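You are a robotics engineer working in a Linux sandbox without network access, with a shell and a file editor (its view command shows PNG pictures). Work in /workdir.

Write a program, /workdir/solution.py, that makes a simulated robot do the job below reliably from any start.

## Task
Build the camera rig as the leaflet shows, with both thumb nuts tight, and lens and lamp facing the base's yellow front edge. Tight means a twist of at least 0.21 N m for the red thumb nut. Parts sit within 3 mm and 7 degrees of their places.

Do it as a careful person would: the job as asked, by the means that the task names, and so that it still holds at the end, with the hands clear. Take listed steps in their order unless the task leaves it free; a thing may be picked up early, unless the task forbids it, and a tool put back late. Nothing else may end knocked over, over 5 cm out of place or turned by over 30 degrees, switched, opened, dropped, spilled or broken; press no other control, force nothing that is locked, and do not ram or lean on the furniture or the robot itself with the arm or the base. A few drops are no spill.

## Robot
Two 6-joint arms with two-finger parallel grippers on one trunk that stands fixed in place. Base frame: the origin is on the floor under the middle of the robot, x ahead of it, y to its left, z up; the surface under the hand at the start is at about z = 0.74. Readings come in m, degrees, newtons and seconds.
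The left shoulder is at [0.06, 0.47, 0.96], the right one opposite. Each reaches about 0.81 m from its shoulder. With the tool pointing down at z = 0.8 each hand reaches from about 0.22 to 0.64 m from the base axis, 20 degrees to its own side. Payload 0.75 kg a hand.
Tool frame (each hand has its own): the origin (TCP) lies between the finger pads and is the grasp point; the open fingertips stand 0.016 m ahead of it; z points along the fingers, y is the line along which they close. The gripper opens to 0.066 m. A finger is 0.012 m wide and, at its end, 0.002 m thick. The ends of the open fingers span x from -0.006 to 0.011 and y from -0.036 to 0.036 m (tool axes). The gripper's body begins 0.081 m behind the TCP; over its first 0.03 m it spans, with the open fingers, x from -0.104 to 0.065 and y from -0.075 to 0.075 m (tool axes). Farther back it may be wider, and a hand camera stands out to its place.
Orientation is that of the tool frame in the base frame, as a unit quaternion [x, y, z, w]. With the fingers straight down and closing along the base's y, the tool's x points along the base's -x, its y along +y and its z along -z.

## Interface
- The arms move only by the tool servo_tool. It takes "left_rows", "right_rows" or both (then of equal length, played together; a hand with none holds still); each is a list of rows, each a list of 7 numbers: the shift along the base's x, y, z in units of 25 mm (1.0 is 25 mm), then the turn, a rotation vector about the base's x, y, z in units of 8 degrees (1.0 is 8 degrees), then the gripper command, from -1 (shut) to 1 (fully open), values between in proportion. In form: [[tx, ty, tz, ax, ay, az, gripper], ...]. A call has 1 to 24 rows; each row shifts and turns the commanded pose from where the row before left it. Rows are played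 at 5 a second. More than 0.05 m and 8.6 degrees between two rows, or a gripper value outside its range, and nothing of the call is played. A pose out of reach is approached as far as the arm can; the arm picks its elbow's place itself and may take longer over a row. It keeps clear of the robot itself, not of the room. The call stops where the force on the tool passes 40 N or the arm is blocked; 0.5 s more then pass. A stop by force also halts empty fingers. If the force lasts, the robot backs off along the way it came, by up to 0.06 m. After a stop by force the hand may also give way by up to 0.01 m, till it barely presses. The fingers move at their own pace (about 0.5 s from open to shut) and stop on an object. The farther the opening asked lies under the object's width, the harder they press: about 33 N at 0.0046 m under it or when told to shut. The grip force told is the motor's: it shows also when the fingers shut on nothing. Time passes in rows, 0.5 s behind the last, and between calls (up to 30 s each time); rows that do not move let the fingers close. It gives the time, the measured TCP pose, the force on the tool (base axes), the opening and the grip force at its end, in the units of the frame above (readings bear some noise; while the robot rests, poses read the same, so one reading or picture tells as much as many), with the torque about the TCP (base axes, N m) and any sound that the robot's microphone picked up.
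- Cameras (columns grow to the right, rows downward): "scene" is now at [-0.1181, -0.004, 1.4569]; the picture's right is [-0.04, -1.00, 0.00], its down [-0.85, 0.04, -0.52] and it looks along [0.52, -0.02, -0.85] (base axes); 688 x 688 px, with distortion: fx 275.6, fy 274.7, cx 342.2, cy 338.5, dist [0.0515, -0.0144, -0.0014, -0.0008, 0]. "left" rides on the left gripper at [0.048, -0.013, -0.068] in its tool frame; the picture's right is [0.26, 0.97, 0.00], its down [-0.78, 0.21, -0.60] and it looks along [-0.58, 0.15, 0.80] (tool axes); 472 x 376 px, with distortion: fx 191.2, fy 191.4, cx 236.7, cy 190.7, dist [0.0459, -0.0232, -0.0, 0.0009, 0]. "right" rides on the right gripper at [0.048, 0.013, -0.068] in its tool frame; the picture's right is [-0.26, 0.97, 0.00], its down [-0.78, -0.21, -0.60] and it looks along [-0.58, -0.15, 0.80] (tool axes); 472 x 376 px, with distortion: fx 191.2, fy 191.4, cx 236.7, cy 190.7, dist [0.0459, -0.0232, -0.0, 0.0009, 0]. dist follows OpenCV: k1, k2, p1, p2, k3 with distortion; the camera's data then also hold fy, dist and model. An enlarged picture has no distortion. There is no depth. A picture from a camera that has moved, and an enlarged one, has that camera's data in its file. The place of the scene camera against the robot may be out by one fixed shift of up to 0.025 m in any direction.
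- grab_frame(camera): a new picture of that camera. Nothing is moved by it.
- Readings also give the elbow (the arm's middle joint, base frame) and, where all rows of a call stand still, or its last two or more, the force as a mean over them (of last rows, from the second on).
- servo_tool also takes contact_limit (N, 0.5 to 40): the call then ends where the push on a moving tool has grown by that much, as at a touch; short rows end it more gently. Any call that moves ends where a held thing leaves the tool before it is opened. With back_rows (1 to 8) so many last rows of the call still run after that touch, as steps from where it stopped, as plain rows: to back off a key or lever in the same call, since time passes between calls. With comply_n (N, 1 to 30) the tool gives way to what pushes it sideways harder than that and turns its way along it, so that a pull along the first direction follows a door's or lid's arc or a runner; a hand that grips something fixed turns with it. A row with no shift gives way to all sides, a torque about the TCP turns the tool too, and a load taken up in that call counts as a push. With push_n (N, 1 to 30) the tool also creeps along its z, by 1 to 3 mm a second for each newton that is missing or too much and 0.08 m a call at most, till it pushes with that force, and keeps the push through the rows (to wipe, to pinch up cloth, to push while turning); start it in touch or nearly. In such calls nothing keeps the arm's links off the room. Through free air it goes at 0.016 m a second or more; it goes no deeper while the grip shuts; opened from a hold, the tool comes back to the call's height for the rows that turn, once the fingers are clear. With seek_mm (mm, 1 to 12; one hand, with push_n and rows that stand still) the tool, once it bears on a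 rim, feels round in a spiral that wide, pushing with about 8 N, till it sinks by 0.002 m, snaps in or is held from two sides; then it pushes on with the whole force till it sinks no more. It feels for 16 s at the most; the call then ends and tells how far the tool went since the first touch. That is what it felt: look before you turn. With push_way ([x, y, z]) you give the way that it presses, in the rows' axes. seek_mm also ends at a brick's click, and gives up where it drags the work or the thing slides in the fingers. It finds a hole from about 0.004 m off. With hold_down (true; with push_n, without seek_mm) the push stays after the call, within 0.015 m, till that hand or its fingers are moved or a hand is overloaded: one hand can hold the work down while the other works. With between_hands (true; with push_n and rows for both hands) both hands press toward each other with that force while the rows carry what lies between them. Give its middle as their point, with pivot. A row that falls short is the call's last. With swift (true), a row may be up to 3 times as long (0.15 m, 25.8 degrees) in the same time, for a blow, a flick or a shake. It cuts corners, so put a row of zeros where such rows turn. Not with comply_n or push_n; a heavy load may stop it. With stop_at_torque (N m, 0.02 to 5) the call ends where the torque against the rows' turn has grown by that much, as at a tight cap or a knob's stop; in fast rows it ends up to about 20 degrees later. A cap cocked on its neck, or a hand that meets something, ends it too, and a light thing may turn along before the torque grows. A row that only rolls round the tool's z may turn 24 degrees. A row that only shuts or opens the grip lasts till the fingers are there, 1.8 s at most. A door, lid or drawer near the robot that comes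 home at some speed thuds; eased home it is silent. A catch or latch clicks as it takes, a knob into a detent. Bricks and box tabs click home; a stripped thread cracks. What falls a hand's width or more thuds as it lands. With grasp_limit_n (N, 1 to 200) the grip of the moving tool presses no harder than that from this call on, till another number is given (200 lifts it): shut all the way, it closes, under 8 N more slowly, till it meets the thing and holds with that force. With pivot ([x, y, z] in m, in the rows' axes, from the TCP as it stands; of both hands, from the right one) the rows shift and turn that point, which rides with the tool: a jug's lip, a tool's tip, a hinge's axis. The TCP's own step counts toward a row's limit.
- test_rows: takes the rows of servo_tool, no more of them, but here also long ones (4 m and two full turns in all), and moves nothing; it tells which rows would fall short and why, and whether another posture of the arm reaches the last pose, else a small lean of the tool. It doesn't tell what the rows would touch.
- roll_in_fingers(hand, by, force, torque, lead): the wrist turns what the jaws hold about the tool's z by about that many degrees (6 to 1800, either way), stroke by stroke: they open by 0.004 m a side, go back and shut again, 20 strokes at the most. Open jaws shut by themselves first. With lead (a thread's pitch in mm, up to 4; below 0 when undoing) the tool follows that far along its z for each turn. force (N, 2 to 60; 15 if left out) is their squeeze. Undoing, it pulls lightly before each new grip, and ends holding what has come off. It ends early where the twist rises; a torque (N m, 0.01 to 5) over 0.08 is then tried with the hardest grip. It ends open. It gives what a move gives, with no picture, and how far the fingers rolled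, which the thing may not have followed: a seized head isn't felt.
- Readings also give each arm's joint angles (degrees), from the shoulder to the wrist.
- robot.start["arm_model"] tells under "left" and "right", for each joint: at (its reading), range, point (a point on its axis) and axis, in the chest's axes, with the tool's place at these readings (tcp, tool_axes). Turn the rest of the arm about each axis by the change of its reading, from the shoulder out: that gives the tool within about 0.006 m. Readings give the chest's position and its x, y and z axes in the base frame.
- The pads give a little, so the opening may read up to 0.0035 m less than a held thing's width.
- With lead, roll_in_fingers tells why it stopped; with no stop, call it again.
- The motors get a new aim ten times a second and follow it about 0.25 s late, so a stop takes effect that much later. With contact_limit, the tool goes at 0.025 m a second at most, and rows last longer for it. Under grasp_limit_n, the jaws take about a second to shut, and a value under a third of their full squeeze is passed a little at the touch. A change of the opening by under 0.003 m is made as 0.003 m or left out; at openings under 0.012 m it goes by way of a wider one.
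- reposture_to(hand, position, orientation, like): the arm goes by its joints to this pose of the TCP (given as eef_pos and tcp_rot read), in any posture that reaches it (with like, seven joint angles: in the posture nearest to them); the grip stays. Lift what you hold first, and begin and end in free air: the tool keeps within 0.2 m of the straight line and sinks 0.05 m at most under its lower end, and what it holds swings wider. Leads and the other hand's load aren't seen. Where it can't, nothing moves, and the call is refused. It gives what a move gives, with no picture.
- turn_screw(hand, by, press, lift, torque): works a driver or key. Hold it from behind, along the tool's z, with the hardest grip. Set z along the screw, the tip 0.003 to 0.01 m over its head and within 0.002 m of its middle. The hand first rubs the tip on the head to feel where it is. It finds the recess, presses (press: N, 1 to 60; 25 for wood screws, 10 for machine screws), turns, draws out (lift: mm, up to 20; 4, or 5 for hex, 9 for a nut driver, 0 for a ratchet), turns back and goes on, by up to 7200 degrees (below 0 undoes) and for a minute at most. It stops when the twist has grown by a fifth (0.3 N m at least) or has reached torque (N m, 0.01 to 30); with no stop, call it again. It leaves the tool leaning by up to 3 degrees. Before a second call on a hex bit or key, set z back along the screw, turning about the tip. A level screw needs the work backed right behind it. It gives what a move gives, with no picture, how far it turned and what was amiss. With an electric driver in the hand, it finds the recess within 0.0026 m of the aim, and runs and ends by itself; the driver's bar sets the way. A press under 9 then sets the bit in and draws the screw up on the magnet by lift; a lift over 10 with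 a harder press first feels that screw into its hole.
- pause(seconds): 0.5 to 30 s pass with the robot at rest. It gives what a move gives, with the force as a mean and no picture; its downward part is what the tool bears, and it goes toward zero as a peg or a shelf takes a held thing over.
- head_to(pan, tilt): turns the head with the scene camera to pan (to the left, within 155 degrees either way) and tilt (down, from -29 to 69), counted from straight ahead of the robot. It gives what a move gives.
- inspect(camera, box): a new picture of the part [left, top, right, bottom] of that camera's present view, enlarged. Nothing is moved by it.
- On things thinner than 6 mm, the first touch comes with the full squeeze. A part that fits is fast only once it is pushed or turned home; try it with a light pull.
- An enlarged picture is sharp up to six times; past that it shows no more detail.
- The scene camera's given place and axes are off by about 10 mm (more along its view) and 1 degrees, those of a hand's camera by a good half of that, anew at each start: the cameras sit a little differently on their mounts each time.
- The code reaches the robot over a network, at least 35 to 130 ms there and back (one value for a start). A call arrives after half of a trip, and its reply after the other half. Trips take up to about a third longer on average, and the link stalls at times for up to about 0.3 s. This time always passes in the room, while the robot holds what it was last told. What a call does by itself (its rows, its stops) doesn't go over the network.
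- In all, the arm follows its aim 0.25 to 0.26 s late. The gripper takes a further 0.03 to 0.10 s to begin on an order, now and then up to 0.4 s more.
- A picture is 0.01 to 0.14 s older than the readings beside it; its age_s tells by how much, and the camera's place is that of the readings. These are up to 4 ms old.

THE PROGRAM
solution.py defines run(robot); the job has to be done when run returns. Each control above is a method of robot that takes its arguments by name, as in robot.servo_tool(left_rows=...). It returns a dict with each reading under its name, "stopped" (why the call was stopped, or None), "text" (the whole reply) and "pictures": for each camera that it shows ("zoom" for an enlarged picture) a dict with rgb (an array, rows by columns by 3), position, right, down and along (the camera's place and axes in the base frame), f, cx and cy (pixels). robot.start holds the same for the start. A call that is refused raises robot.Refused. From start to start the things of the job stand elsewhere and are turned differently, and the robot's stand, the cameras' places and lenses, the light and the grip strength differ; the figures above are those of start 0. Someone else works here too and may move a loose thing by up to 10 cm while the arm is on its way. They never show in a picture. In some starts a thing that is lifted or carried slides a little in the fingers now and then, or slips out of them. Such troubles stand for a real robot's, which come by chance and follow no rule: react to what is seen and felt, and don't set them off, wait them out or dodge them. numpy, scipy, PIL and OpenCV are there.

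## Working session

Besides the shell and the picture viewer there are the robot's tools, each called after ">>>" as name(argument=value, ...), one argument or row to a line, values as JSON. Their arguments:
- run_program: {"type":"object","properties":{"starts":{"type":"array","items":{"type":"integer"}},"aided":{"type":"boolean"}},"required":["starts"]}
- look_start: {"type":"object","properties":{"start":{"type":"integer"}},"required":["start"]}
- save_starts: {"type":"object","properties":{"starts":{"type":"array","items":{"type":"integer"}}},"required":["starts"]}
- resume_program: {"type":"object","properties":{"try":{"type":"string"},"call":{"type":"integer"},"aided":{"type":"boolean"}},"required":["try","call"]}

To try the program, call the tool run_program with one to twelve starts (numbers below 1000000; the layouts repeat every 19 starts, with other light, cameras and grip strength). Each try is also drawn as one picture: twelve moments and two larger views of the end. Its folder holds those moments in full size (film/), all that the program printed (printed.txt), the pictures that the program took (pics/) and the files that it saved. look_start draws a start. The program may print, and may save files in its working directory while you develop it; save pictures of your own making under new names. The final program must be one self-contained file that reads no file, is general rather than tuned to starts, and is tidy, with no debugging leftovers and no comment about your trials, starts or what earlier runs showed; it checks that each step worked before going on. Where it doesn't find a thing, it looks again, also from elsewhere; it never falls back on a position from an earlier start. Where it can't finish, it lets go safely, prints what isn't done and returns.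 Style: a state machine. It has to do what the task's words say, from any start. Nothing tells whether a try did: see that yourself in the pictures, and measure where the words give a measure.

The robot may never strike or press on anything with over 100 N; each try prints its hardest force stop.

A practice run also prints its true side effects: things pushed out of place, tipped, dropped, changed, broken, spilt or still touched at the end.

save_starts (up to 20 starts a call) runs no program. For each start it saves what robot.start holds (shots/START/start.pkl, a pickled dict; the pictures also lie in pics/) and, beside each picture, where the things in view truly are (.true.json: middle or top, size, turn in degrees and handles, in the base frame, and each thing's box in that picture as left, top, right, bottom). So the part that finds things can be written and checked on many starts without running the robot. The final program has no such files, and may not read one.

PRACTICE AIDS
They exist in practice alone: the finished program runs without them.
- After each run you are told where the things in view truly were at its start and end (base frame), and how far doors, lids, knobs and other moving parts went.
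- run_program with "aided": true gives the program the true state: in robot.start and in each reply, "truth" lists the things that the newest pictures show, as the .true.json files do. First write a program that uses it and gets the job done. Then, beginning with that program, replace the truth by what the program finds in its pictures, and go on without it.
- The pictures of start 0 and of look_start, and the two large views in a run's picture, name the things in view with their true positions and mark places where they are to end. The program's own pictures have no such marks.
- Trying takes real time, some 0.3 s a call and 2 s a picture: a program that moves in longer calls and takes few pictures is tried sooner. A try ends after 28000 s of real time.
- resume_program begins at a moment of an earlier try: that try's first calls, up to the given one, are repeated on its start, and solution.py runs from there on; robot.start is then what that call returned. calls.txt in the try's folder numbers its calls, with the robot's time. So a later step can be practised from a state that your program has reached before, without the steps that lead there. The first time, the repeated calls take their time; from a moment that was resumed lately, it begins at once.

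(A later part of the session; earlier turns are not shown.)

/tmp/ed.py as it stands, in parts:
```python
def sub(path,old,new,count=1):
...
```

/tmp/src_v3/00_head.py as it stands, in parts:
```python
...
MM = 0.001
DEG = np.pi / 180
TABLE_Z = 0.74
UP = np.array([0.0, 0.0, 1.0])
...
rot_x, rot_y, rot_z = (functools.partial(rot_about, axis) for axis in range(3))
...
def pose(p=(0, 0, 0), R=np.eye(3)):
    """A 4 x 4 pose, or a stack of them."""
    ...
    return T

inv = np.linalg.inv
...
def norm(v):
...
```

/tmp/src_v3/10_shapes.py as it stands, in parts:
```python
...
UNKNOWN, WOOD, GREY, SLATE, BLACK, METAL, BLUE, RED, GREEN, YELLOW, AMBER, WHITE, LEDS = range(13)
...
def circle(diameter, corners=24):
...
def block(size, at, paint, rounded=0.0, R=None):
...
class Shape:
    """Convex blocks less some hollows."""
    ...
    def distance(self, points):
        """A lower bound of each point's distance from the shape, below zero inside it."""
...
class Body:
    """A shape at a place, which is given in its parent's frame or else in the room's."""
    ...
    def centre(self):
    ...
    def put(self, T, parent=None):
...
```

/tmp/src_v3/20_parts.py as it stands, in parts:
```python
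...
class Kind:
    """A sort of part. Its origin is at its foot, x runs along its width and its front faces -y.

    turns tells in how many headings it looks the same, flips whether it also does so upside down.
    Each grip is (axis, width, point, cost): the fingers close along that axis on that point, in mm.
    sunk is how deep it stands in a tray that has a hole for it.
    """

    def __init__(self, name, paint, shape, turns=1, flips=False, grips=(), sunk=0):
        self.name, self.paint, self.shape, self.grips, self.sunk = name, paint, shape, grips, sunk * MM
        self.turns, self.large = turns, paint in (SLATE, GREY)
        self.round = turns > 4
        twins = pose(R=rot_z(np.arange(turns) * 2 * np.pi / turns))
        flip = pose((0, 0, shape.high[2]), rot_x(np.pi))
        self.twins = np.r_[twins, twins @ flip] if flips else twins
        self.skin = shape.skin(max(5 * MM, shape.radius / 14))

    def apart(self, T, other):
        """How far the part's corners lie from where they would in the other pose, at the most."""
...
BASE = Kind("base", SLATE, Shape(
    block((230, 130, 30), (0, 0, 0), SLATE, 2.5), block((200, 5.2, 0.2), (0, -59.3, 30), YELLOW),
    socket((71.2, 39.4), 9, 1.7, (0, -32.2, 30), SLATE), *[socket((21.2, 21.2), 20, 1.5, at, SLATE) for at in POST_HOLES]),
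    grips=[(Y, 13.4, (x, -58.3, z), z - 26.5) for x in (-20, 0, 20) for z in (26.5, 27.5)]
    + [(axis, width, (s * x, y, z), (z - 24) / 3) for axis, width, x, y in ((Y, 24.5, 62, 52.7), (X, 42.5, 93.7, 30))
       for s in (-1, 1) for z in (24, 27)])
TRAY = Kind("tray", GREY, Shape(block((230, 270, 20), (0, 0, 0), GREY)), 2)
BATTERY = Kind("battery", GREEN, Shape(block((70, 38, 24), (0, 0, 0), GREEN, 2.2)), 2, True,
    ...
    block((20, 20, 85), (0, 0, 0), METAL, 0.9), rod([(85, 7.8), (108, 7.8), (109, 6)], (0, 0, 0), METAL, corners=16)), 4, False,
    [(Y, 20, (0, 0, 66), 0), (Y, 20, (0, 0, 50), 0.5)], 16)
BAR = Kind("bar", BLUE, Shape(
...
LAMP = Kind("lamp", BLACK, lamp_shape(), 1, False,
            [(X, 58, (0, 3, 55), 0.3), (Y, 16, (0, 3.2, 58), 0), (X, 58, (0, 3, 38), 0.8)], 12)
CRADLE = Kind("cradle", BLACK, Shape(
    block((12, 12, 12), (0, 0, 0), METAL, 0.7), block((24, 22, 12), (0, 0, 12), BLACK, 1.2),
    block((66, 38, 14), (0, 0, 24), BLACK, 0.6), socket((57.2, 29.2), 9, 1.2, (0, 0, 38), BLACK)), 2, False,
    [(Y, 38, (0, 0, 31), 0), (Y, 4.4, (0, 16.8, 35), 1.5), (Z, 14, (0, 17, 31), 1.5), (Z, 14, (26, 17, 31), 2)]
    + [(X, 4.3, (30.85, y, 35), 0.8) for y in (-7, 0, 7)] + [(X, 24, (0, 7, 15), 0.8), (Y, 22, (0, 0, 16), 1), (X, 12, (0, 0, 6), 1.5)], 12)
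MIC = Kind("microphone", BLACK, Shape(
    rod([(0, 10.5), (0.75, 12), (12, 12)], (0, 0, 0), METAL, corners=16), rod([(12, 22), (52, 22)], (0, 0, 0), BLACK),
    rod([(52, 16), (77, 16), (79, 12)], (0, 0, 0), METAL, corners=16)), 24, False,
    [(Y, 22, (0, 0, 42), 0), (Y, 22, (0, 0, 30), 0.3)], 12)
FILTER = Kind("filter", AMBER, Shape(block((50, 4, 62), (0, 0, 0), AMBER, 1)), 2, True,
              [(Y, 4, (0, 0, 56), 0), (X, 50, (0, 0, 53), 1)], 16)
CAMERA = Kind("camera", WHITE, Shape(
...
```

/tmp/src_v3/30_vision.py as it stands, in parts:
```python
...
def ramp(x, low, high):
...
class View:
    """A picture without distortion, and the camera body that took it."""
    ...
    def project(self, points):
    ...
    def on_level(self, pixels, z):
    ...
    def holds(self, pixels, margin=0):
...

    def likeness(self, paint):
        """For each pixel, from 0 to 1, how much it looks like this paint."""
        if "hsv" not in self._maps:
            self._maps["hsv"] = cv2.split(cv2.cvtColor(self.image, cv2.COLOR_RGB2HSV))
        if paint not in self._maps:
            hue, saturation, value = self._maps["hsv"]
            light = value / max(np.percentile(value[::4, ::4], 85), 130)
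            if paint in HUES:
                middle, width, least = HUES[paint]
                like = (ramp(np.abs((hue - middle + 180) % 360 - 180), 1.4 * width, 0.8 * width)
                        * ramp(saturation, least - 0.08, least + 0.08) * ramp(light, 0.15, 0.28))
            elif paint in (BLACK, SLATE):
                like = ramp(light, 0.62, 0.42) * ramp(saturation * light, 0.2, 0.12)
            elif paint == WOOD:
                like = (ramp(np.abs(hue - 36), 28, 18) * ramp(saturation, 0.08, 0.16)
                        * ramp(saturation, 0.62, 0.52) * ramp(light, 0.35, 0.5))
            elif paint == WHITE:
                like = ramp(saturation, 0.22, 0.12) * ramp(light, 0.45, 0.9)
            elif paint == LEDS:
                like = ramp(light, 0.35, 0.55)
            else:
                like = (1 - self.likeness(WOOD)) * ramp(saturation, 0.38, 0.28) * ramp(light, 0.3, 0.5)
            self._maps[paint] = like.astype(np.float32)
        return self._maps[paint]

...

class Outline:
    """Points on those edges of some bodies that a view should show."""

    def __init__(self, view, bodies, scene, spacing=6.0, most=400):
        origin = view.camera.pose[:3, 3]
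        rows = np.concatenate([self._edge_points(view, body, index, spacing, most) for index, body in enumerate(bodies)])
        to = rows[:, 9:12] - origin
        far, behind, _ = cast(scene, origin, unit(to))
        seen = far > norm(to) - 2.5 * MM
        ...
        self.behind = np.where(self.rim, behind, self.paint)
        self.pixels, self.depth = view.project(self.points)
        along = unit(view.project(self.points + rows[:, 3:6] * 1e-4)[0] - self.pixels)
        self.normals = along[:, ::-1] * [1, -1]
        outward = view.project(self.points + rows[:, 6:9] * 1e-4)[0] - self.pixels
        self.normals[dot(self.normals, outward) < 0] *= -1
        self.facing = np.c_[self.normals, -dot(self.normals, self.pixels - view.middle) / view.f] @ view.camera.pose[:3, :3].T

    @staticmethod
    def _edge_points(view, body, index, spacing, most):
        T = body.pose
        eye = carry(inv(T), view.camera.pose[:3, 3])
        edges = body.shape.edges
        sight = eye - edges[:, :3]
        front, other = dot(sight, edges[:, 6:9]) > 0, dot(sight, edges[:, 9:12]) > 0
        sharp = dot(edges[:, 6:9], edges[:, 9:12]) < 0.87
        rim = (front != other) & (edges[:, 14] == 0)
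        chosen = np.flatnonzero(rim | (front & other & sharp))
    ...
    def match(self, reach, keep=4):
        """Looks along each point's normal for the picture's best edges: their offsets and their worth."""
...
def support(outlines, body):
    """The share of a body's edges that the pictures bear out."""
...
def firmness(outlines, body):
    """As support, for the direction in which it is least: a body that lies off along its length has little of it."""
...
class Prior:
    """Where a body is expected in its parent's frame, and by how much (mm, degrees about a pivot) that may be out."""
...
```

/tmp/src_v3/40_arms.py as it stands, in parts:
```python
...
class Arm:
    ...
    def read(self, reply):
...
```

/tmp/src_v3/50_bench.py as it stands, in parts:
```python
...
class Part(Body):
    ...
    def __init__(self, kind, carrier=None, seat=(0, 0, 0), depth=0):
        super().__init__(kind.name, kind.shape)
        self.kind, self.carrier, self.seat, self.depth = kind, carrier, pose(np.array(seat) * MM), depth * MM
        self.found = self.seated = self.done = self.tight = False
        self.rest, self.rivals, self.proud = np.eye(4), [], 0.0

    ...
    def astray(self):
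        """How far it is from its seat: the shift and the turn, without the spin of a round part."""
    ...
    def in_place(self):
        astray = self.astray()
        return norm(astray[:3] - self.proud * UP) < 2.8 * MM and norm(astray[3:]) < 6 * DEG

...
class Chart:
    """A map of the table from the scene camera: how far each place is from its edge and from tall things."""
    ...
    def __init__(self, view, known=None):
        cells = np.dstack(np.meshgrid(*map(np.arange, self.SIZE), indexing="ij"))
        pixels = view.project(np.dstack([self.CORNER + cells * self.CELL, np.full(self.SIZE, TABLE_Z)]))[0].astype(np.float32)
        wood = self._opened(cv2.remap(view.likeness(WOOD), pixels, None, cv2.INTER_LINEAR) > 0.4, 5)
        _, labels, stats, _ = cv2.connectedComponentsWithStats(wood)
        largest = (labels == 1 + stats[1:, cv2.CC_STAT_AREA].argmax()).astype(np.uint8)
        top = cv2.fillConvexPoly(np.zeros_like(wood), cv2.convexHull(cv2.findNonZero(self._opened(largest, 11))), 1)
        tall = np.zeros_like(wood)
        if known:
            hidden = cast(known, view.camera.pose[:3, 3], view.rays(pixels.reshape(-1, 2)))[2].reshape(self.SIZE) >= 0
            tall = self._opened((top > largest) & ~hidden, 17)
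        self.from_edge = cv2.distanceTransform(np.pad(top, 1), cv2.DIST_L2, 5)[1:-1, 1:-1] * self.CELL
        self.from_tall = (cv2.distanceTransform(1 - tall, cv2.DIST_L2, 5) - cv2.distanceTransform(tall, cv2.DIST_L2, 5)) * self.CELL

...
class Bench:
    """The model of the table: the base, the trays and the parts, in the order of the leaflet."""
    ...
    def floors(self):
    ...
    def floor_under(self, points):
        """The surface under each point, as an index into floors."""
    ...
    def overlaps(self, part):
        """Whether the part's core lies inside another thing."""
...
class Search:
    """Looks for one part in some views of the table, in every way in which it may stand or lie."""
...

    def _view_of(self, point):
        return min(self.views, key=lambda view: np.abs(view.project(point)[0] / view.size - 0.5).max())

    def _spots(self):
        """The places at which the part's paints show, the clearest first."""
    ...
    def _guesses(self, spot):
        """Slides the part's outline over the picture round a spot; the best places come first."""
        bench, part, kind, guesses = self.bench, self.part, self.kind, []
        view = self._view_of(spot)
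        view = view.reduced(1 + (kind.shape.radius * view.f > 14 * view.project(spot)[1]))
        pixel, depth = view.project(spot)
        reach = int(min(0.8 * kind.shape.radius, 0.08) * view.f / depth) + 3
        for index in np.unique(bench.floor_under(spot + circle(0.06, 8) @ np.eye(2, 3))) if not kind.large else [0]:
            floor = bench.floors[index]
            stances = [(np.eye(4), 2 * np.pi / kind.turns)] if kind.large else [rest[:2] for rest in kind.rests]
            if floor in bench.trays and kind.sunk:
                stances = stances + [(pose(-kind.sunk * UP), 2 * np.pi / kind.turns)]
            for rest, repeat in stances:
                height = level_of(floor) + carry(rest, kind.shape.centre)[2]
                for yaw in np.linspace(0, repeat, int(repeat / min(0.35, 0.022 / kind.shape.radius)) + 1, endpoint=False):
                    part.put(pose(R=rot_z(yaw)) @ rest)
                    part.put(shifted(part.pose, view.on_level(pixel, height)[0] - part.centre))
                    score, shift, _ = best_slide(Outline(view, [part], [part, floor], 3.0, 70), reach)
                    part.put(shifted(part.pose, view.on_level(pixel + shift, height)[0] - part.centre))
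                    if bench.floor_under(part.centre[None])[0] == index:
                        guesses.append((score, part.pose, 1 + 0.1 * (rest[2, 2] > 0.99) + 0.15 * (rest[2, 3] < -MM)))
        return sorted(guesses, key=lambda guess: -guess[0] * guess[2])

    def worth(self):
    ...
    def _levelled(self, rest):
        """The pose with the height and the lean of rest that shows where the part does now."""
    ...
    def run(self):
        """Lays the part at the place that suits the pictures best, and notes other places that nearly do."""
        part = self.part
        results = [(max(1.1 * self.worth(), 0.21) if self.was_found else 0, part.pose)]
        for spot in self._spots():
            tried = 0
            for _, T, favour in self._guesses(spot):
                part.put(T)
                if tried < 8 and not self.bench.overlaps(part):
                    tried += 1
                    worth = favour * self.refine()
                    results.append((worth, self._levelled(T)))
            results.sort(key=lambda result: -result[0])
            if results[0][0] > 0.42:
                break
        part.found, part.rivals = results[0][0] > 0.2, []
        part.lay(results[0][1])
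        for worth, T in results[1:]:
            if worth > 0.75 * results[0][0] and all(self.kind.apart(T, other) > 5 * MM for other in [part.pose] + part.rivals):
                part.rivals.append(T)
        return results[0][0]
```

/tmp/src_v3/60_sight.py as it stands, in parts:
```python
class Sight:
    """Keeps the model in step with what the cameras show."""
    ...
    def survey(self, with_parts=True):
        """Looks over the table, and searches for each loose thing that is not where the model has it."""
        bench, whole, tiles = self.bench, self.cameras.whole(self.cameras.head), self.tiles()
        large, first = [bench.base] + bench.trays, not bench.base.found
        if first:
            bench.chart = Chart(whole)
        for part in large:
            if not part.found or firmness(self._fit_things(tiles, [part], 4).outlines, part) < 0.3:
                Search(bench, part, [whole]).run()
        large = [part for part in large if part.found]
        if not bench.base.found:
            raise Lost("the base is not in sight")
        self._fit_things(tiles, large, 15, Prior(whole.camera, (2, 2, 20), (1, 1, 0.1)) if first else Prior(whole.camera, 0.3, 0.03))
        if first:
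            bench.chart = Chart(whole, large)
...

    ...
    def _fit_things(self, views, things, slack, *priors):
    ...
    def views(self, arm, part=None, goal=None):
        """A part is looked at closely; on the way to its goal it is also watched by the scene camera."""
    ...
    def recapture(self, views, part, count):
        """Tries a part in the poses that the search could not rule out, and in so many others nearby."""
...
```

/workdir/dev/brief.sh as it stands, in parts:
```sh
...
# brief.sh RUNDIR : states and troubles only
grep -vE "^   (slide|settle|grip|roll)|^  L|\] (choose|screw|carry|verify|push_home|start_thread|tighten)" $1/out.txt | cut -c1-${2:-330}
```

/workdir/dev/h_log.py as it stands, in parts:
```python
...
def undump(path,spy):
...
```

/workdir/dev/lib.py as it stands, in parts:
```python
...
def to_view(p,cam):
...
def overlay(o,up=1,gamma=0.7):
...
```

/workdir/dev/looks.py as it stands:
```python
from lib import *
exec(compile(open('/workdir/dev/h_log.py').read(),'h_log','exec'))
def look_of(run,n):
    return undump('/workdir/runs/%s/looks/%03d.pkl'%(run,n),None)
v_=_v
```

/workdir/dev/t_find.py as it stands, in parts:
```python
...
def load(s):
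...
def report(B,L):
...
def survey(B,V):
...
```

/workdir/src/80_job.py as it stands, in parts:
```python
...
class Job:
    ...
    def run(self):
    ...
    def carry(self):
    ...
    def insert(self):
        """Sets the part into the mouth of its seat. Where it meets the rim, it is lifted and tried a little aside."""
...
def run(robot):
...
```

View /workdir/pics/a.png

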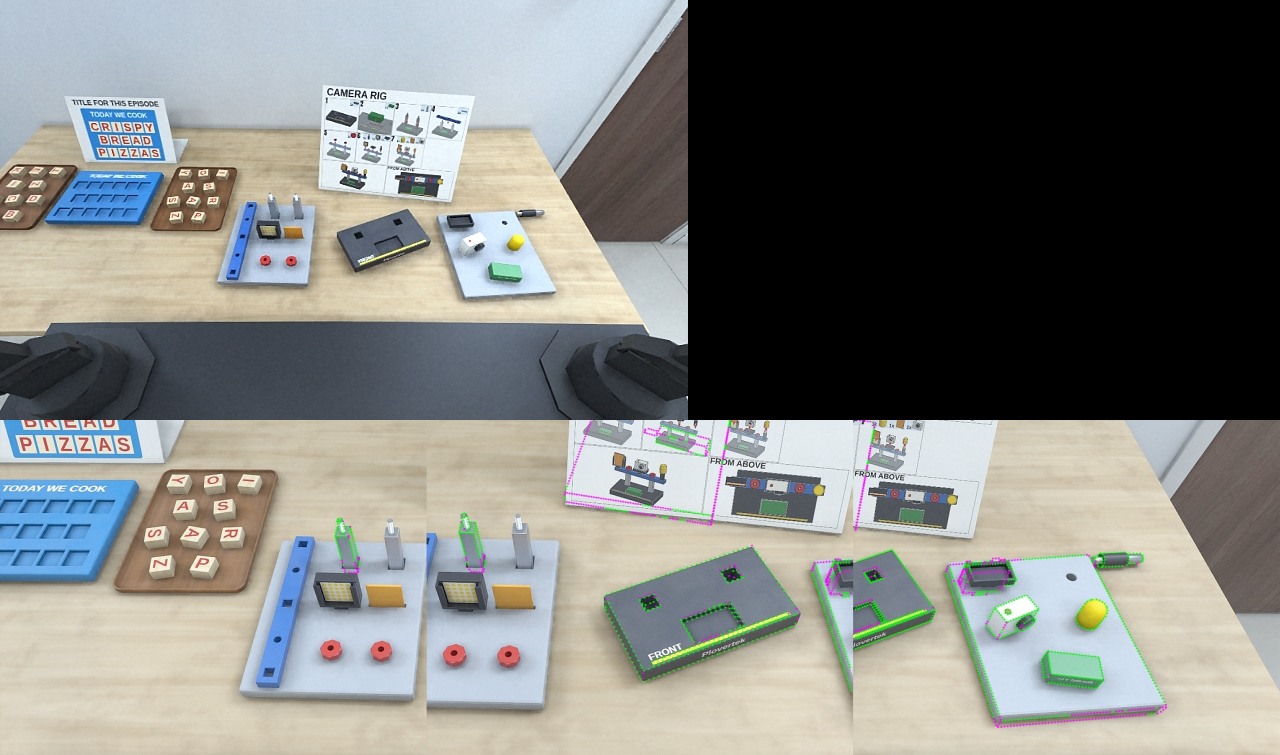

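```bash
cd /workdir/dev; python3 - <<'E'
import json
for s in range(19):
    t=json.load(open('/workdir/shots/%d/pics/000_scene.true.json'%s)); t=t['things'] if 'things' in t else list(t.values())[0]
    print(s,[(x['name'][:3],x['size']) for x in t if 'tray' in x['name']],end='; ')
E
cat > t1.py <<'E'
from looks import *
job,tiles,truth=undump('/workdir/runs/019_start55/looks/S0.pkl',None)
ims=[cv2.resize(tiles[0].rgb[250:560,340:688],None,fx=1.8,fy=1.8,interpolation=cv2.INTER_CUBIC),cv2.resize(tiles[2].rgb[270:580,130:540],None,fx=1.8,fy=1.8,interpolation=cv2.INTER_CUBIC)]
cv2.imwrite('../pics/a.png',np.hstack(ims)[:,:,::-1])
E
python3 t1.py
```

```text
0 [('fir', [0.23, 0.27, 0.02]), ('sec', [0.23, 0.27, 0.02])]; 1 [('fir', [0.23, 0.27, 0.02]), ('sec', [0.23, 0.27, 0.02])]; 2 [('fir', [0.23, 0.27, 0.02]), ('sec', [0.23, 0.27, 0.02])]; 3 [('fir', [0.23, 0.27, 0.02]), ('sec', [0.23, 0.27, 0.02])]; 4 [('fir', [0.23, 0.27, 0.02])]; 5 [('fir', [0.23, 0.27, 0.02]), ('sec', [0.23, 0.27, 0.02])]; 6 [('fir', [0.23, 0.27, 0.02]), ('sec', [0.23, 0.27, 0.02])]; 7 [('fir', [0.23, 0.27, 0.02])]; 8 [('fir', [0.23, 0.27, 0.02])]; 9 [('fir', [0.23, 0.27, 0.02]), ('sec', [0.23, 0.27, 0.02])]; 10 [('fir', [0.23, 0.27, 0.02]), ('sec', [0.23, 0.27, 0.02])]; 11 [('fir', [0.23, 0.27, 0.02]), ('sec', [0.23, 0.27, 0.02])]; 12 [('sec', [0.23, 0.27, 0.02]), ('fir', [0.23, 0.27, 0.02])]; 13 [('fir', [0.23, 0.27, 0.02]), ('sec', [0.23, 0.27, 0.02])]; 14 [('fir', [0.23, 0.27, 0.02]), ('sec', [0.23, 0.27, 0.02])]; 15 [('fir', [0.23, 0.27, 0.02]), ('sec', [0.23, 0.27, 0.02])]; 16 [('fir', [0.23, 0.27, 0.02]), ('sec', [0.23, 0.27, 0.02])]; 17 [('fir', [0.23, 0.27, 0.02]), ('sec', [0.23, 0.27, 0.02])]; 18 [('fir', [0.23, 0.27, 0.02]), ('sec', [0.23, 0.27, 0.02])]; 
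```

View /workdir/pics/a.png

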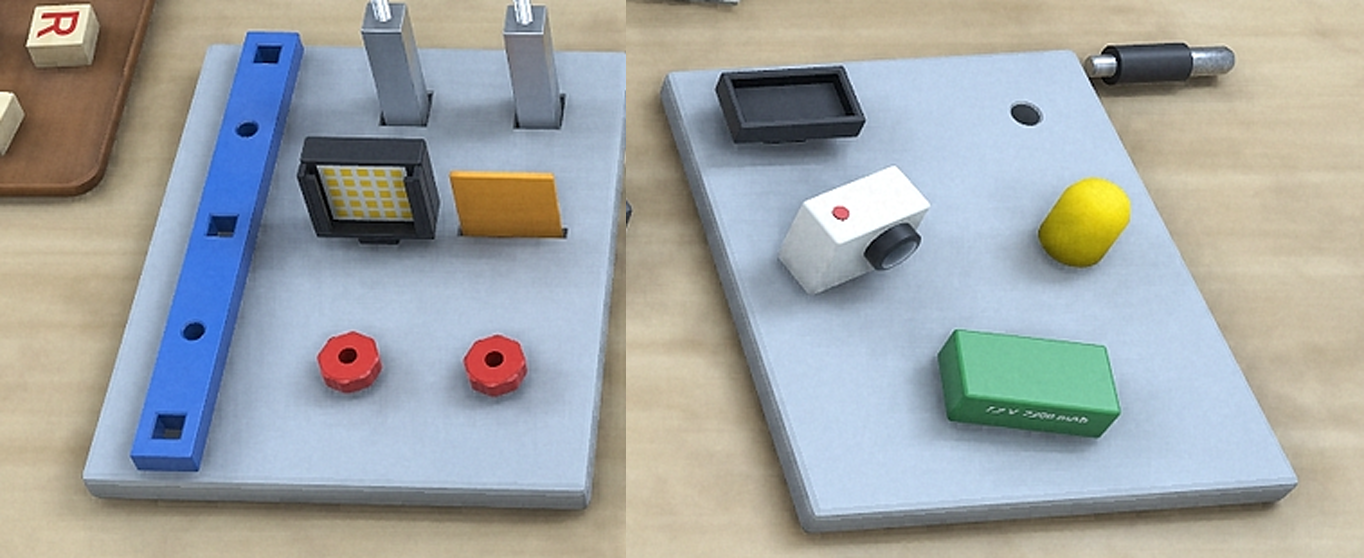

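```bash
cd /workdir/dev; ls ../runs/019_start55/pics | grep -v json | tr '\n' ' '; cat > sets.py <<'E'
"""first-survey picture sets: sets() yields (name, head, [whole]+tiles, truth)"""
from looks import *
import cv2
def first_views(run):
    job,tiles,truth=undump('/workdir/runs/%s/looks/S0.pkl'%run,None); head=tiles[0].camera
    f=sorted(glob.glob('/workdir/runs/%s/pics/*_scene.png'%run))[2]; p=json.load(open(f[:-3]+'json')); p['rgb']=cv2.imread(f)[:,:,::-1].copy()
    return head,[to_view(p,head)]+tiles,truth
def sets(names=None):
    runs=sorted(os.path.basename(r) for r in glob.glob('/workdir/runs/0*') if os.path.exists(r+'/looks/S0.pkl') and os.path.exists(r+'/pics/000_scene.png') and open(r+'/out.txt').read().startswith('[0 #0]') or r.split('/')[-1][:3] in('008','010'))
    for r in runs:
        if names and not any(r.endswith(n) for n in names): continue
        if r[:3] in('008','010'):
            L=pickle.load(open('/workdir/runs/%s/log.pkl'%r,'rb')); head=Body('scene',None,L['views'][0][4]); V=[View(head,v[1],v[2],*v[3]) for v in L['views'][:4]]; truth=L['truth']
        else: head,V,truth=first_views(r)
        n=int(r.split('start')[1])%19; t0=json.load(open('/workdir/shots/%d/pics/000_scene.true.json'%n)); t0=t0['things'] if 'things' in t0 else list(t0.values())[0]
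        truth=list(truth)+[t for t in t0 if not any(u['name']==t['name'] and norm(np.subtract(u['centre'],t['centre']))<0.03 for u in truth)]
        yield r,head,V,truth
class Cams:
    def __init__(s,head,V): s.head=head; s.V=V; s.k=0
    def whole(s,c): s.k=0; return s.V[0]
    def close_up(s,c,p): s.k+=1; return s.V[s.k]
E
cat > t1.py <<'E'
from sets import *
for r,head,V,truth in sets(['55']):
    B=Bench({}); B.chart=Chart(V[0])
    for part in [B.base]+B.trays:
        S=Search(B,part,[V[0]]); rf=S.refine; log=[]
        def refine():
            w=rf(); o=Outline(V[0],[part],S.scene+[part],2.5).match(3); log.append((w,support([o],part),part.centre[:2].round(3),np.arctan2(part.pose[1,0],part.pose[0,0])/DEG)); return w
        S.refine=refine; S.run(); print(part.name,len(log)); 
        for l in sorted(log,key=lambda l:-l[0])[:5]: print('  %.2f %.2f'%l[:2],l[2],'%.0f'%l[3])
        print([s[:2].round(2) for s in S._spots()][:8])
E
python3 t1.py
```

```text
000_left.png 000_right.png 000_scene.png 003_left.png 005_left.png 008_left.png 013_right.png 015_right.png 017_right.png 021_scene.png 022_scene.png 023_zoom.png 024_zoom.png 025_zoom.png 028_left.png 030_left.png 034_left.png 038_right.png 041_right.png 045_right.png 046_scene.png 047_scene.png base 240
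  0.30 0.74 [ 0.4 -0.1] -67
  0.30 0.74 [ 0.4 -0.1] -67
  0.29 0.75 [ 0.4 -0.1] -67
  0.29 0.75 [ 0.4 -0.1] -67
  0.29 0.76 [ 0.4 -0.1] -67
[array([ 0.4, -0.1]), array([ 0.4, -0.2]), array([ 0.3, -0. ]), array([ 0.6, -0.2]), array([ 0.5, -0.1]), array([ 0.3, -0.2]), array([ 0.3, -0.1]), array([ 0.5, -0.3])]
tray 8
  0.52 0.69 [ 0.4 -0.4] 96
  0.23 0.36 [ 0.4 -0.4] 6
  0.23 0.36 [ 0.4 -0.4] 6
  0.18 0.25 [ 0.4 -0.4] 97
  0.16 0.23 [ 0.4 -0.4] 94
[array([ 0.3, -0.4]), array([ 0.7, -0.1]), array([ 0.3,  0.2]), array([ 0.7, -0.3]), array([ 0.8, -0. ]), array([ 0.5, -0.4]), array([ 0.8, -0.1]), array([ 0.6, -0. ])]
tray 208
  0.28 0.40 [ 0.7 -0.1] 81
  0.26 0.37 [ 0.7 -0. ] 90
  0.25 0.37 [ 0.7 -0. ] 90
  0.25 0.37 [ 0.7 -0. ] 90
  0.25 0.36 [ 0.7 -0. ] 90
[array([ 0.7, -0.1]), array([ 0.7, -0.3]), array([ 0.3,  0.2]), array([ 0.7, -0. ]), array([ 0.8, -0.1]), array([ 0.6, -0.1]), array([ 0.8, -0.3]), array([ 0.6, -0.2])]
```

```bash
cd /workdir; cat /tmp/ed.py; python3 - <<'E'
import sys; sys.path.insert(0,'/tmp')
from ed import sub
sub('src/20_parts.py','Shape(block((230, 270, 20), (0, 0, 0), GREY)), 2)','Shape(block((230, 270, 20), (0, 0, 0), GREY, 3)), 2)')
sub('src/30_vision.py','''                like = ramp(light, 0.62, 0.42) * ramp(saturation * light, 0.2, 0.12)''','''                like = ramp(light - 0.14 * (paint == SLATE), 0.62, 0.42) * ramp(saturation * light, 0.2, 0.12)''')
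sub('src/50_bench.py','''        cells = np.dstack(np.meshgrid(*map(np.arange, self.SIZE), indexing="ij"))
        pixels = view.project(np.dstack([self.CORNER + cells * self.CELL, np.full(self.SIZE, TABLE_Z)]))[0].astype(np.float32)
        wood =''','''        pixels = self.pixels(view, TABLE_Z)
        wood =''')
sub('src/50_bench.py','''    @staticmethod
    def _opened(mask, size):''','''    @classmethod
    def pixels(cls, view, z):
        """Where a view shows the map's cells at this height."""
        cells = np.dstack(np.meshgrid(*map(np.arange, cls.SIZE), indexing="ij"))
        return view.project(np.dstack([cls.CORNER + cells * cls.CELL, np.full(cls.SIZE, z)]))[0].astype(np.float32)

    @classmethod
    def oblongs(cls, view, size):
        """Poses in which a flat box of this half size may lie, the likeliest first: the table shows round its rim, and not within."""
        wood = cv2.remap(view.likeness(WOOD), cls.pixels(view, TABLE_Z + size[2] / 2), None, cv2.INTER_LINEAR)
        yaws, around, scores = np.arange(0, np.pi, 5 * DEG), np.dstack(np.mgrid[-52:53, -52:53]) * cls.CELL, []
        for yaw in yaws:
            out = (np.abs(around @ rot_z(yaw)[:2, :2]) - size[:2]).max(axis=-1)
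            inner, outer = (cv2.filter2D(wood, -1, band / band.sum()) for band in (np.abs(out + 0.008) < 0.01, np.abs(out - 0.016) < 0.01))
            scores.append((1 - inner) * outer)
        best, turn = np.max(scores, axis=0), yaws[np.argmax(scores, axis=0)]
        for _ in range(10):
            i, j = np.unravel_index(best.argmax(), best.shape)
            best[max(i - 8, 0):i + 9, max(j - 8, 0):j + 9] = 0
            yield pose(np.r_[cls.CORNER + np.array([i, j]) * cls.CELL, TABLE_Z], rot_z(turn[i, j]))

    @staticmethod
    def _opened(mask, size):''')
sub('src/50_bench.py','''        reach = int(min(0.8 * kind.shape.radius, 0.08) * view.f / depth) + 3
        for index in np.unique(bench.floor_under(spot + circle(0.06, 8) @ np.eye(2, 3))) if not kind.large else [0]:
            floor = bench.floors[index]
            stances = [(np.eye(4), 2 * np.pi / kind.turns)] if kind.large else [rest[:2] for rest in kind.rests]
''','''        reach = int(0.8 * kind.shape.radius * view.f / depth) + 3
        for index in np.unique(bench.floor_under(spot + circle(0.06, 8) @ np.eye(2, 3))):
            floor, stances = bench.floors[index], [rest[:2] for rest in kind.rests]
''')
sub('src/50_bench.py','''                        guesses.append((score, part.pose, 1 + 0.1 * (rest[2, 2] > 0.99) + 0.15 * (rest[2, 3] < -MM)))
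        return sorted(guesses, key=lambda guess: -guess[0] * guess[2])
''','''                        favour = 1 + 0.1 * (rest[2, 2] > 0.99) + 0.15 * (rest[2, 3] < -MM)
                        guesses.append((score * favour, part.pose, favour))
        return [guess[1:] for guess in sorted(guesses, key=lambda guess: -guess[0])]

    def _batches(self):
        """Poses to try, each with its favour, place by place."""
        if self.kind.large:
            return ([(T, 1), (T @ pose(R=rot_z(np.pi)), 1)] for T in Chart.oblongs(self.views[0], self.kind.shape.high))
        return map(self._guesses, self._spots())

    def _possible(self):
        part = self.part
        return not self.bench.overlaps(part) and all(self.kind.apart(part.pose, T) > 0.012 for T in part.refuted)
''')
sub('src/50_bench.py','''        for spot in self._spots():
            tried = 0
            for _, T, favour in self._guesses(spot):
                part.put(T)
                if tried < 8 and not self.bench.overlaps(part):
                    tried += 1
                    worth = favour * self.refine()
                    results.append((worth, self._levelled(T)))
''','''        for batch in self._batches():
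            tried = 0
            for T, favour in batch:
                part.put(T)
                if tried < 8 and self._possible():
                    tried += 1
                    worth = favour * self.refine()
                    part.put(self._levelled(T))
                    results.append((worth * self._possible(), part.pose))
''')
sub('src/50_bench.py','''        self.rest, self.rivals, self.proud = np.eye(4), [], 0.0''','''        self.rest, self.rivals, self.refuted, self.proud = np.eye(4), [], [], 0.0''')
sub('src/50_bench.py','''        return norm(astray[:3] - self.proud * UP) < 2.8 * MM and norm(astray[3:]) < 6 * DEG''','''        return norm(astray[:2]) < 5 * MM and abs(astray[2] - self.proud) < 2.5 * MM and norm(astray[3:]) < 6 * DEG''')
E
cd dev; cat > t_survey.py <<'E'
from sets import *
from t_find import report
run0=Search.run
for r,head,V,truth in sets(sys.argv[1:]):
    B=Bench({}); S=Sight(Cams(head,V),B); t0=time.time(); W=[]
    def run(s): w=run0(s); W.append((s.part.name[:3],w,len(s.part.rivals))); return w
    Search.run=run; S.survey(); t1=time.time()
    f=[firmness(S._fit_things(V[1:],[p],4).outlines,p) for p in [B.base]+B.trays]
    print(r[4:],'%.0fs'%(t1-t0),v_(f,2),' '.join('%s%d'%(n,w*100) for n,w,k in W if w<0.42),[p.name for p in B.parts+B.trays if not p.found],report(B,dict(truth=truth)),flush=True)
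E
python3 t_survey.py
```

```text
def sub(path,old,new,count=1):
    path='/workdir/'+path
    s=open(path).read(); assert old in s,(path,old[:80]); open(path,'w').write(s.replace(old,new,count))
start0 7s [0.63 0.70 0.69] tra37 [] 
start3 6s [0.59 0.67 0.40] tra38 [] 
start20 6s [0.58 0.72 0.55] tra39 [] 
start21 5s [0.66 0.66 0.60] tra36 [] 
start22 5s [0.57 0.66 0.39] tra37 [] 
start25 5s [0.67 0.63 0.71]  [] 
start26 5s [0.66 0.68 0.60] tra41 [] 
start27 5s [0.69 0.71 0.62] tra41 [] 
start29 8s [0.57 0.70 0.66]  []  !post [-0.  1.  0.] t0/0 y5
start31 6s [0.68 0.68 0.67] tra33 [] 
start33 5s [0.67 0.66 0.68] tra40 [] 
start34 6s [0.66 0.74 0.67] bas36 tra41 [] 
start35 6s [0.66 0.69 0.67] tra37 [] 
start37 6s [0.58 0.67 0.60] tra39 [] 
start38 6s [0.59 0.69 0.65] tra30 [] 
start39 6s [0.56 0.64 0.69] tra39 tra31 [] Traceback (most recent call last):
  File "/workdir/dev/t_survey.py", line 7, in <module>
    Search.run=run; S.survey(); t1=time.time()
                    ~~~~~~~~^^
  File "/workdir/src/60_sight.py", line 26, in survey
    raise Lost("the base is not in sight")
lib.Lost: the base is not in sight
```

```bash
cd /workdir/dev; cat > t1.py <<'E'
from sets import *
for r,head,V,truth in sets(['42']):
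    B=Bench({}); B.chart=Chart(V[0]); print([t['centre'] for t in truth if 'base' in t['name']])
    for part in [B.base]:
        S=Search(B,part,[V[0]]); rf=S.refine; log=[]
        def refine():
            c=part.centre; w=rf(); o=Outline(V[0],[part],S.scene+[part],2.5).match(3); log.append((w,support([o],part),v_(c,3),v_(part.centre,3),np.arctan2(part.pose[1,0],part.pose[0,0])/DEG)); return w
        S.refine=refine; S.run(); print(part.name,len(log)); 
        for l in log[:8]: print('  %.2f %.2f %s %s %.0f'%l)
    cv2.imwrite('../pics/a.png',np.hstack([V[0].rgb[150:500,:,::-1],np.dstack([V[0].likeness(WOOD)[150:500]*255]*3).astype('uint8')]))
E
python3 t1.py; ls ../runs/019_start42/pics | grep scene.png
```

```text
[[0.495, 0.026, 0.755]]
base 20
  -0.01 0.17 [0.418 0.294 0.755] [0.423 0.297 0.736] 75
  -0.01 0.31 [0.418 0.294 0.755] [0.408 0.281 0.740] -104
  0.10 0.31 [0.150 -0.294 0.755] [0.153 -0.293 0.765] 89
  0.05 0.19 [0.150 -0.294 0.755] [0.154 -0.293 0.764] -91
  0.06 0.19 [0.150 -0.258 0.755] [0.152 -0.261 0.757] 81
  0.05 0.16 [0.150 -0.258 0.755] [0.156 -0.253 0.762] -91
  0.08 0.26 [0.150 -0.222 0.755] [0.158 -0.218 0.761] 87
  0.05 0.17 [0.150 -0.222 0.755] [0.156 -0.219 0.764] -91
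000_scene.png
021_scene.png
022_scene.png
046_scene.png
047_scene.png
```

View /workdir/pics/a.png

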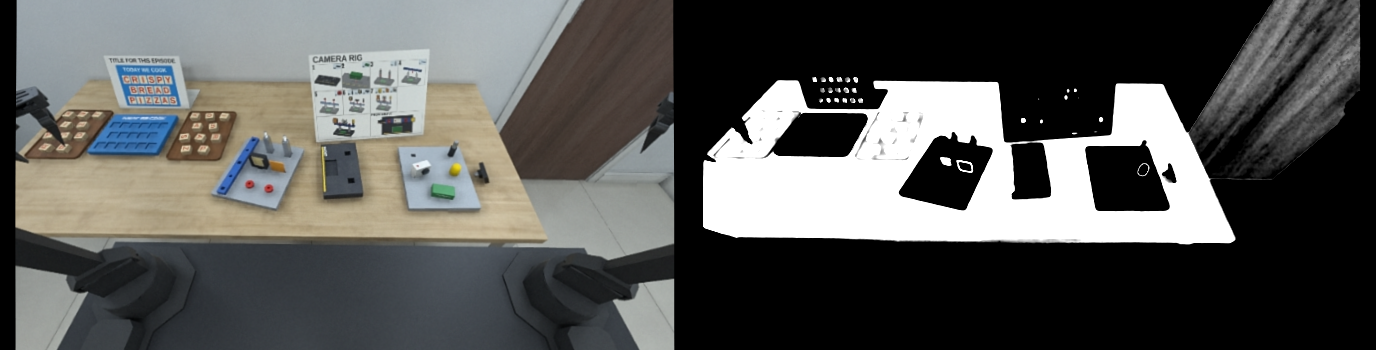

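```bash
cd /workdir/dev; cat > t1.py <<'E'
from sets import *
for r,head,V,truth in sets(['42']):
    print([v_(T[:2,3],3) for T in Chart.oblongs(V[0],BASE.shape.high)],v_(head.pose[:3,3],3))
    wood = cv2.remap(V[0].likeness(WOOD), Chart.pixels(V[0], TABLE_Z + .015), None, cv2.INTER_LINEAR)
    cv2.imwrite('../pics/a.png',cv2.resize(wood*255,None,fx=2,fy=2))
    print(V[0].on_level([[342,320],[323,293],[362,347]],0.77))
E
python3 t1.py
```

```text
['[0.418 0.294]', '[0.150 -0.294]', '[0.150 -0.258]', '[0.150 -0.222]', '[0.390 -0.310]', '[0.150 -0.330]', '[0.150 -0.414]', '[0.150 -0.366]', '[0.150 -0.186]', '[0.150 -0.150]'] [-0.110 0.000 1.464]
[[ 0.5  0.   0.8]
 [ 0.6  0.1  0.8]
 [ 0.4 -0.1  0.8]][ WARN:0@0.781] global loadsave.cpp:1063 imwrite_ Unsupported depth image for selected encoder is fallbacked to CV_8U.
```

View /workdir/pics/a.png

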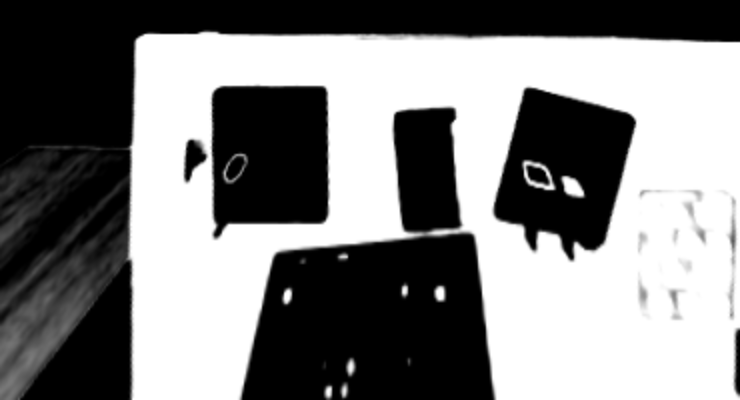

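```bash
cd /workdir/dev; cat > t1.py <<'E'
from sets import *
np.set_printoptions(precision=3)
for r,head,V,truth in sets(['42']):
    cls=Chart; view=V[0]; size=BASE.shape.high; print(size)
    wood = cv2.remap(view.likeness(WOOD), cls.pixels(view, TABLE_Z + size[2] / 2), None, cv2.INTER_LINEAR)
    around=np.dstack(np.mgrid[-52:53, -52:53]) * cls.CELL
    for yaw in (0,5*DEG,175*DEG,90*DEG):
        out = (np.abs(around @ rot_z(yaw)[:2, :2]) - size[:2]).max(axis=-1)
        inner, outer = (cv2.filter2D(wood, -1, band / band.sum()) for band in (np.abs(out + 0.008) < 0.01, np.abs(out - 0.016) < 0.01))
        s=(1-inner)*outer; print(inner[85,213],outer[85,213],s[75:95,205:222].max(),s.max(),s[0].max())
E
python3 t1.py
```

```text
[ 0.115  0.065  0.03 ]
0.28117216 0.85915583 0.65142703 0.65142703 0.30788124
0.30269468 0.8661102 0.63544333 0.63544333 0.30522957
0.35076067 0.84064996 0.5727782 0.5727782 0.30522957
0.6410204 0.7063504 0.2727088 0.6950268 0.6950268
```

```bash
cd /workdir; python3 - <<'E'
import sys; sys.path.insert(0,'/tmp')
from ed import sub
s=open('/workdir/src/50_bench.py').read()
a=s.index('    @classmethod\n    def pixels'); b=s.index('    @staticmethod\n    def _opened')
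s=s[:a]+'''    def pixels(self, view, z):
        """Where a view shows the map's cells at this height."""
        cells = np.dstack(np.meshgrid(*map(np.arange, self.SIZE), indexing="ij"))
        return view.project(np.dstack([self.CORNER + cells * self.CELL, np.full(self.SIZE, z)]))[0].astype(np.float32)

    def oblongs(self, view, size):
        """Poses in which a flat box of this half size may lie, the likeliest first: the table shows round its rim, and not within."""
        wood = cv2.remap(view.likeness(WOOD), self.pixels(view, TABLE_Z + size[2] / 2), None, cv2.INTER_LINEAR)
        yaws, around, scores = np.arange(0, np.pi, 5 * DEG), np.dstack(np.mgrid[-52:53, -52:53]) * self.CELL, []
        for yaw in yaws:
            out = (np.abs(around @ rot_z(yaw)[:2, :2]) - size[:2]).max(axis=-1)
            inner, outer = (cv2.filter2D(wood, -1, band / band.sum()) for band in (np.abs(out + 0.014) < 0.008, np.abs(out - 0.011) < 0.008))
            scores.append((1 - inner) * outer * (self.from_edge > 0.04))
        best, turn = np.max(scores, axis=0), yaws[np.argmax(scores, axis=0)]
        for _ in range(20):
            i, j = np.unravel_index(best.argmax(), best.shape)
            best[max(i - 8, 0):i + 9, max(j - 8, 0):j + 9] = 0
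            yield pose(np.r_[self.CORNER + np.array([i, j]) * self.CELL, TABLE_Z], rot_z(turn[i, j]))

'''+s[b:]
s=s.replace('for T in Chart.oblongs(','for T in self.bench.chart.oblongs(')
open('/workdir/src/50_bench.py','w').write(s)
E
cd dev; python3 t_survey.py
```

```text
start0 7s [0.63 0.70 0.69] tra37 [] 
start3 6s [0.59 0.67 0.40] tra39 [] 
start20 6s [0.58 0.72 0.55] tra41 tra39 [] 
start21 5s [0.66 0.66 0.60] tra36 [] 
start22 6s [0.57 0.67 0.39] tra36 [] 
start25 5s [0.67 0.62 0.71]  [] 
start26 6s [0.66 0.60 0.68] tra40 tra41 [] 
start27 5s [0.69 0.71 0.62] tra41 [] 
start29 8s [0.57 0.70 0.67]  [] 
start31 6s [0.68 0.69 0.67] tra34 [] 
start33 6s [0.67 0.66 0.68] tra40 [] 
start34 6s [0.66 0.74 0.67] bas37 tra41 [] 
start35 6s [0.65 0.69 0.66] tra38 [] 
start37 7s [0.58 0.67 0.60] tra39 [] 
start38 6s [0.59 0.69 0.65] tra30 [] 
start39 7s [0.56 0.64 0.69] tra39 tra31 [] 
start42 6s [0.58 0.69 0.65] bas40 tra32 [] 
start43 5s [0.57 0.68 0.68] tra38 []  !cradle [-9.  3. 12.] t0/0 y0
start47 15s [0.69 0.62 0.67] tra35 cra24 []  !lamp [ 116. -537.   -0.] t0/0 y173 !cradle [-130.  531.   26.] t89/0 y-87
start49 4s [0.58 0.71 0.68] tra40 [] 
start51 4s [0.70 0.70 0.71] tra41 [] 
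start55 7s [0.71 0.67 0.11] bas38 tra38 tra34 []  !tray [-12.  -4.  -0.] t0/0 y0 !cradle [-7.  5. 12.] t0/0 y1
```

```bash
cd /workdir; python3 - <<'E'
import sys; sys.path.insert(0,'/tmp')
from ed import sub
sub('src/20_parts.py','''    sunk is how deep it stands in a tray that has a hole for it.
''','''    A tray may have holes for it: slots tells where they are, and sunk how deep it stands in them.
''')
sub('src/20_parts.py','''grips=(), sunk=0):
        self.name, self.paint, self.shape, self.grips, self.sunk = name, paint, shape, grips, sunk * MM
''','''grips=(), sunk=0, slots=()):
        self.name, self.paint, self.shape, self.grips, self.sunk = name, paint, shape, grips, sunk * MM
        self.slots = [pose(np.array([x, y, 20 - sunk]) * MM) for x, y in slots]
''')
sub('src/20_parts.py','(Y, 20, (0, 0, 50), 0.5)], 16)','(Y, 20, (0, 0, 50), 0.5)], 16, [(0, 90), (70, 90)])')
sub('src/20_parts.py','(X, 58, (0, 3, 38), 0.8)], 12)','(X, 58, (0, 3, 38), 0.8)], 12, [(0, 11)])')
sub('src/20_parts.py','(X, 12, (0, 0, 6), 1.5)], 12)','(X, 12, (0, 0, 6), 1.5)],\n    12, [(-65, 90)])')
sub('src/20_parts.py','(Y, 22, (0, 0, 30), 0.3)], 12)','(Y, 22, (0, 0, 30), 0.3)], 12, [(70, 90)])')
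sub('src/20_parts.py','(X, 50, (0, 0, 53), 1)], 16)','(X, 50, (0, 0, 53), 1)], 16, [(65, 10)])')
s=open('/workdir/src/50_bench.py').read()
s=s.replace('''    def _view_of(self, point):
        return min(self.views, key=lambda view: np.abs(view.project(point)[0] / view.size - 0.5).max())

''','').replace('self._view_of(','best_view(self.views, ')
open('/workdir/src/50_bench.py','w').write(s)
sub('src/30_vision.py','''class Outline:''','''def best_view(views, point):
    return min(views, key=lambda view: np.abs(view.project(point)[0] / view.size - 0.5).max())


class Outline:''')
sub('src/50_bench.py','''        return map(self._guesses, self._spots())
''','''        slots = [(tray.pose @ twin @ slot, 1.4) for tray in self.bench.trays if tray.found for twin in TRAY.twins for slot in self.kind.slots]
        shown = [(T, favour) for T, favour in slots if best_view(self.views, T[:3, 3]).shows(T[:3, 3])]
        return itertools.chain([shown], map(self._guesses, self._spots()))
''')
sub('src/30_vision.py','''    def likeness(self, paint):''','''    def shows(self, point):
        return self.holds(self.project(point)[0], 10)

    def likeness(self, paint):''')
sub('src/50_bench.py','''                        favour = 1 + 0.1 * (rest[2, 2] > 0.99) + 0.15 * (rest[2, 3] < -MM)
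''','''                        favour = 1 + 0.1 * (rest[2, 2] > 0.99)
''')
sub('src/60_sight.py','''        self._fit_things(tiles, large, 15, Prior(whole.camera, (2, 2, 20), (1, 1, 0.1)) if first else Prior(whole.camera, 0.3, 0.03))
''','''        head = Prior(whole.camera, (2, 2, 20), (1, 1, 0.1)) if first else Prior(whole.camera, 0.3, 0.03)
        outlines = self._fit_things(tiles, large, 15, head).outlines
        for part in large:
            if firmness(outlines, part) < 0.5:
                self.recapture([best_view(tiles, part.centre)], part, 24)
        self._fit_things(tiles, large, 4, head)
''')
E
cd dev; python3 t_survey.py
```

```text
start0 4s [0.63 0.70 0.69] tra37 [] 
start3 4s [0.59 0.67 0.40] tra39 [] 
start20 4s [0.58 0.72 0.55] tra41 tra39 [] 
start21 4s [0.66 0.65 0.58] tra36 [] 
start22 4s [0.57 0.67 0.39] tra36 [] 
start25 3s [0.68 0.62 0.71]  [] 
start26 3s [0.66 0.60 0.68] tra40 tra41 [] 
start27 3s [0.69 0.71 0.62] tra41 [] 
start29 4s [0.57 0.70 0.67]  [] 
start31 4s [0.68 0.69 0.67] tra34 [] 
start33 4s [0.66 0.66 0.68] tra40 [] 
start34 4s [0.66 0.74 0.67] bas37 tra41 [] 
start35 4s [0.66 0.69 0.68] tra38 [] 
start37 4s [0.58 0.67 0.60] tra39 [] 
start38 4s [0.59 0.69 0.65] tra30 [] 
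start39 4s [0.57 0.64 0.69] tra39 tra31 [] 
start42 4s [0.58 0.69 0.65] bas40 tra32 [] 
start43 4s [0.57 0.68 0.68] tra38 []  !cradle [-9.  3. 12.] t0/0 y0
start47 4s [0.69 0.66 0.67] tra35 []  !cradle [-10.   4.  12.] t0/0 y0
start49 4s [0.58 0.71 0.68] tra40 [] 
start51 4s [0.70 0.70 0.71] tra41 [] 
start55 5s [0.72 0.67 0.68] bas38 tra38 tra34 []  !cradle [-9.  5. 12.] t0/0 y1
```

```bash
cd /workdir/dev; cat > t1.py <<'E'
from sets import *
ims=[]
for r,head,V,truth in sets(['43','47','55']):
    B=Bench({}); S=Sight(Cams(head,V),B); S.survey(); p=B.parts[7]; T0=p.pose
    s=Search(B,p,V[1:]); 
    for tray in B.trays:
        for tw in TRAY.twins:
            p.put(tray.pose@tw@CRADLE.slots[0])
            if norm(p.centre-T0[:3,3])<0.05:
                print('possible',s._possible(),[ (o.name,o.shape.distance(carry(inv(o.pose),carry(p.pose, p.shape.centre + 0.5 * (p.kind.skin - p.shape.centre)))).min()) for o in B.trays]); 
                w=s.refine(); print(w, v_(carry(inv(tray.pose@tw),p.pose[:3,3])*1000)); v=best_view(V[1:],p.centre)
                im=overlay(Outline(v,[p],s.scene+[p],2.5).match(3),3); c=(v.project(p.centre)[0]*3).astype(int); ims.append(im[c[1]-120:c[1]+120,c[0]-160:c[0]+160])
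    p.put(T0); print(' best',s.worth())
cv2.imwrite('../pics/a.png',np.hstack(ims)[:,:,::-1])
E
python3 t1.py
```

```text
possible False [('tray', np.float64(-0.002499999552965204)), ('tray', np.float64(0.3740964060711771))]
0.7369258051133026 [-65.3 90.6 7.8]
 best 0.5968567178679615
possible False [('tray', np.float64(-0.002499999552965204)), ('tray', np.float64(0.39895061315582203))]
0.7085175659008668 [-65.0 90.7 8.0]
 best 0.586241851610117
possible False [('tray', np.float64(0.4024786057527221)), ('tray', np.float64(-0.002499999552965093))]
0.7513607397087014 [-65.3 90.4 7.9]
 best 0.6159703529138681
```

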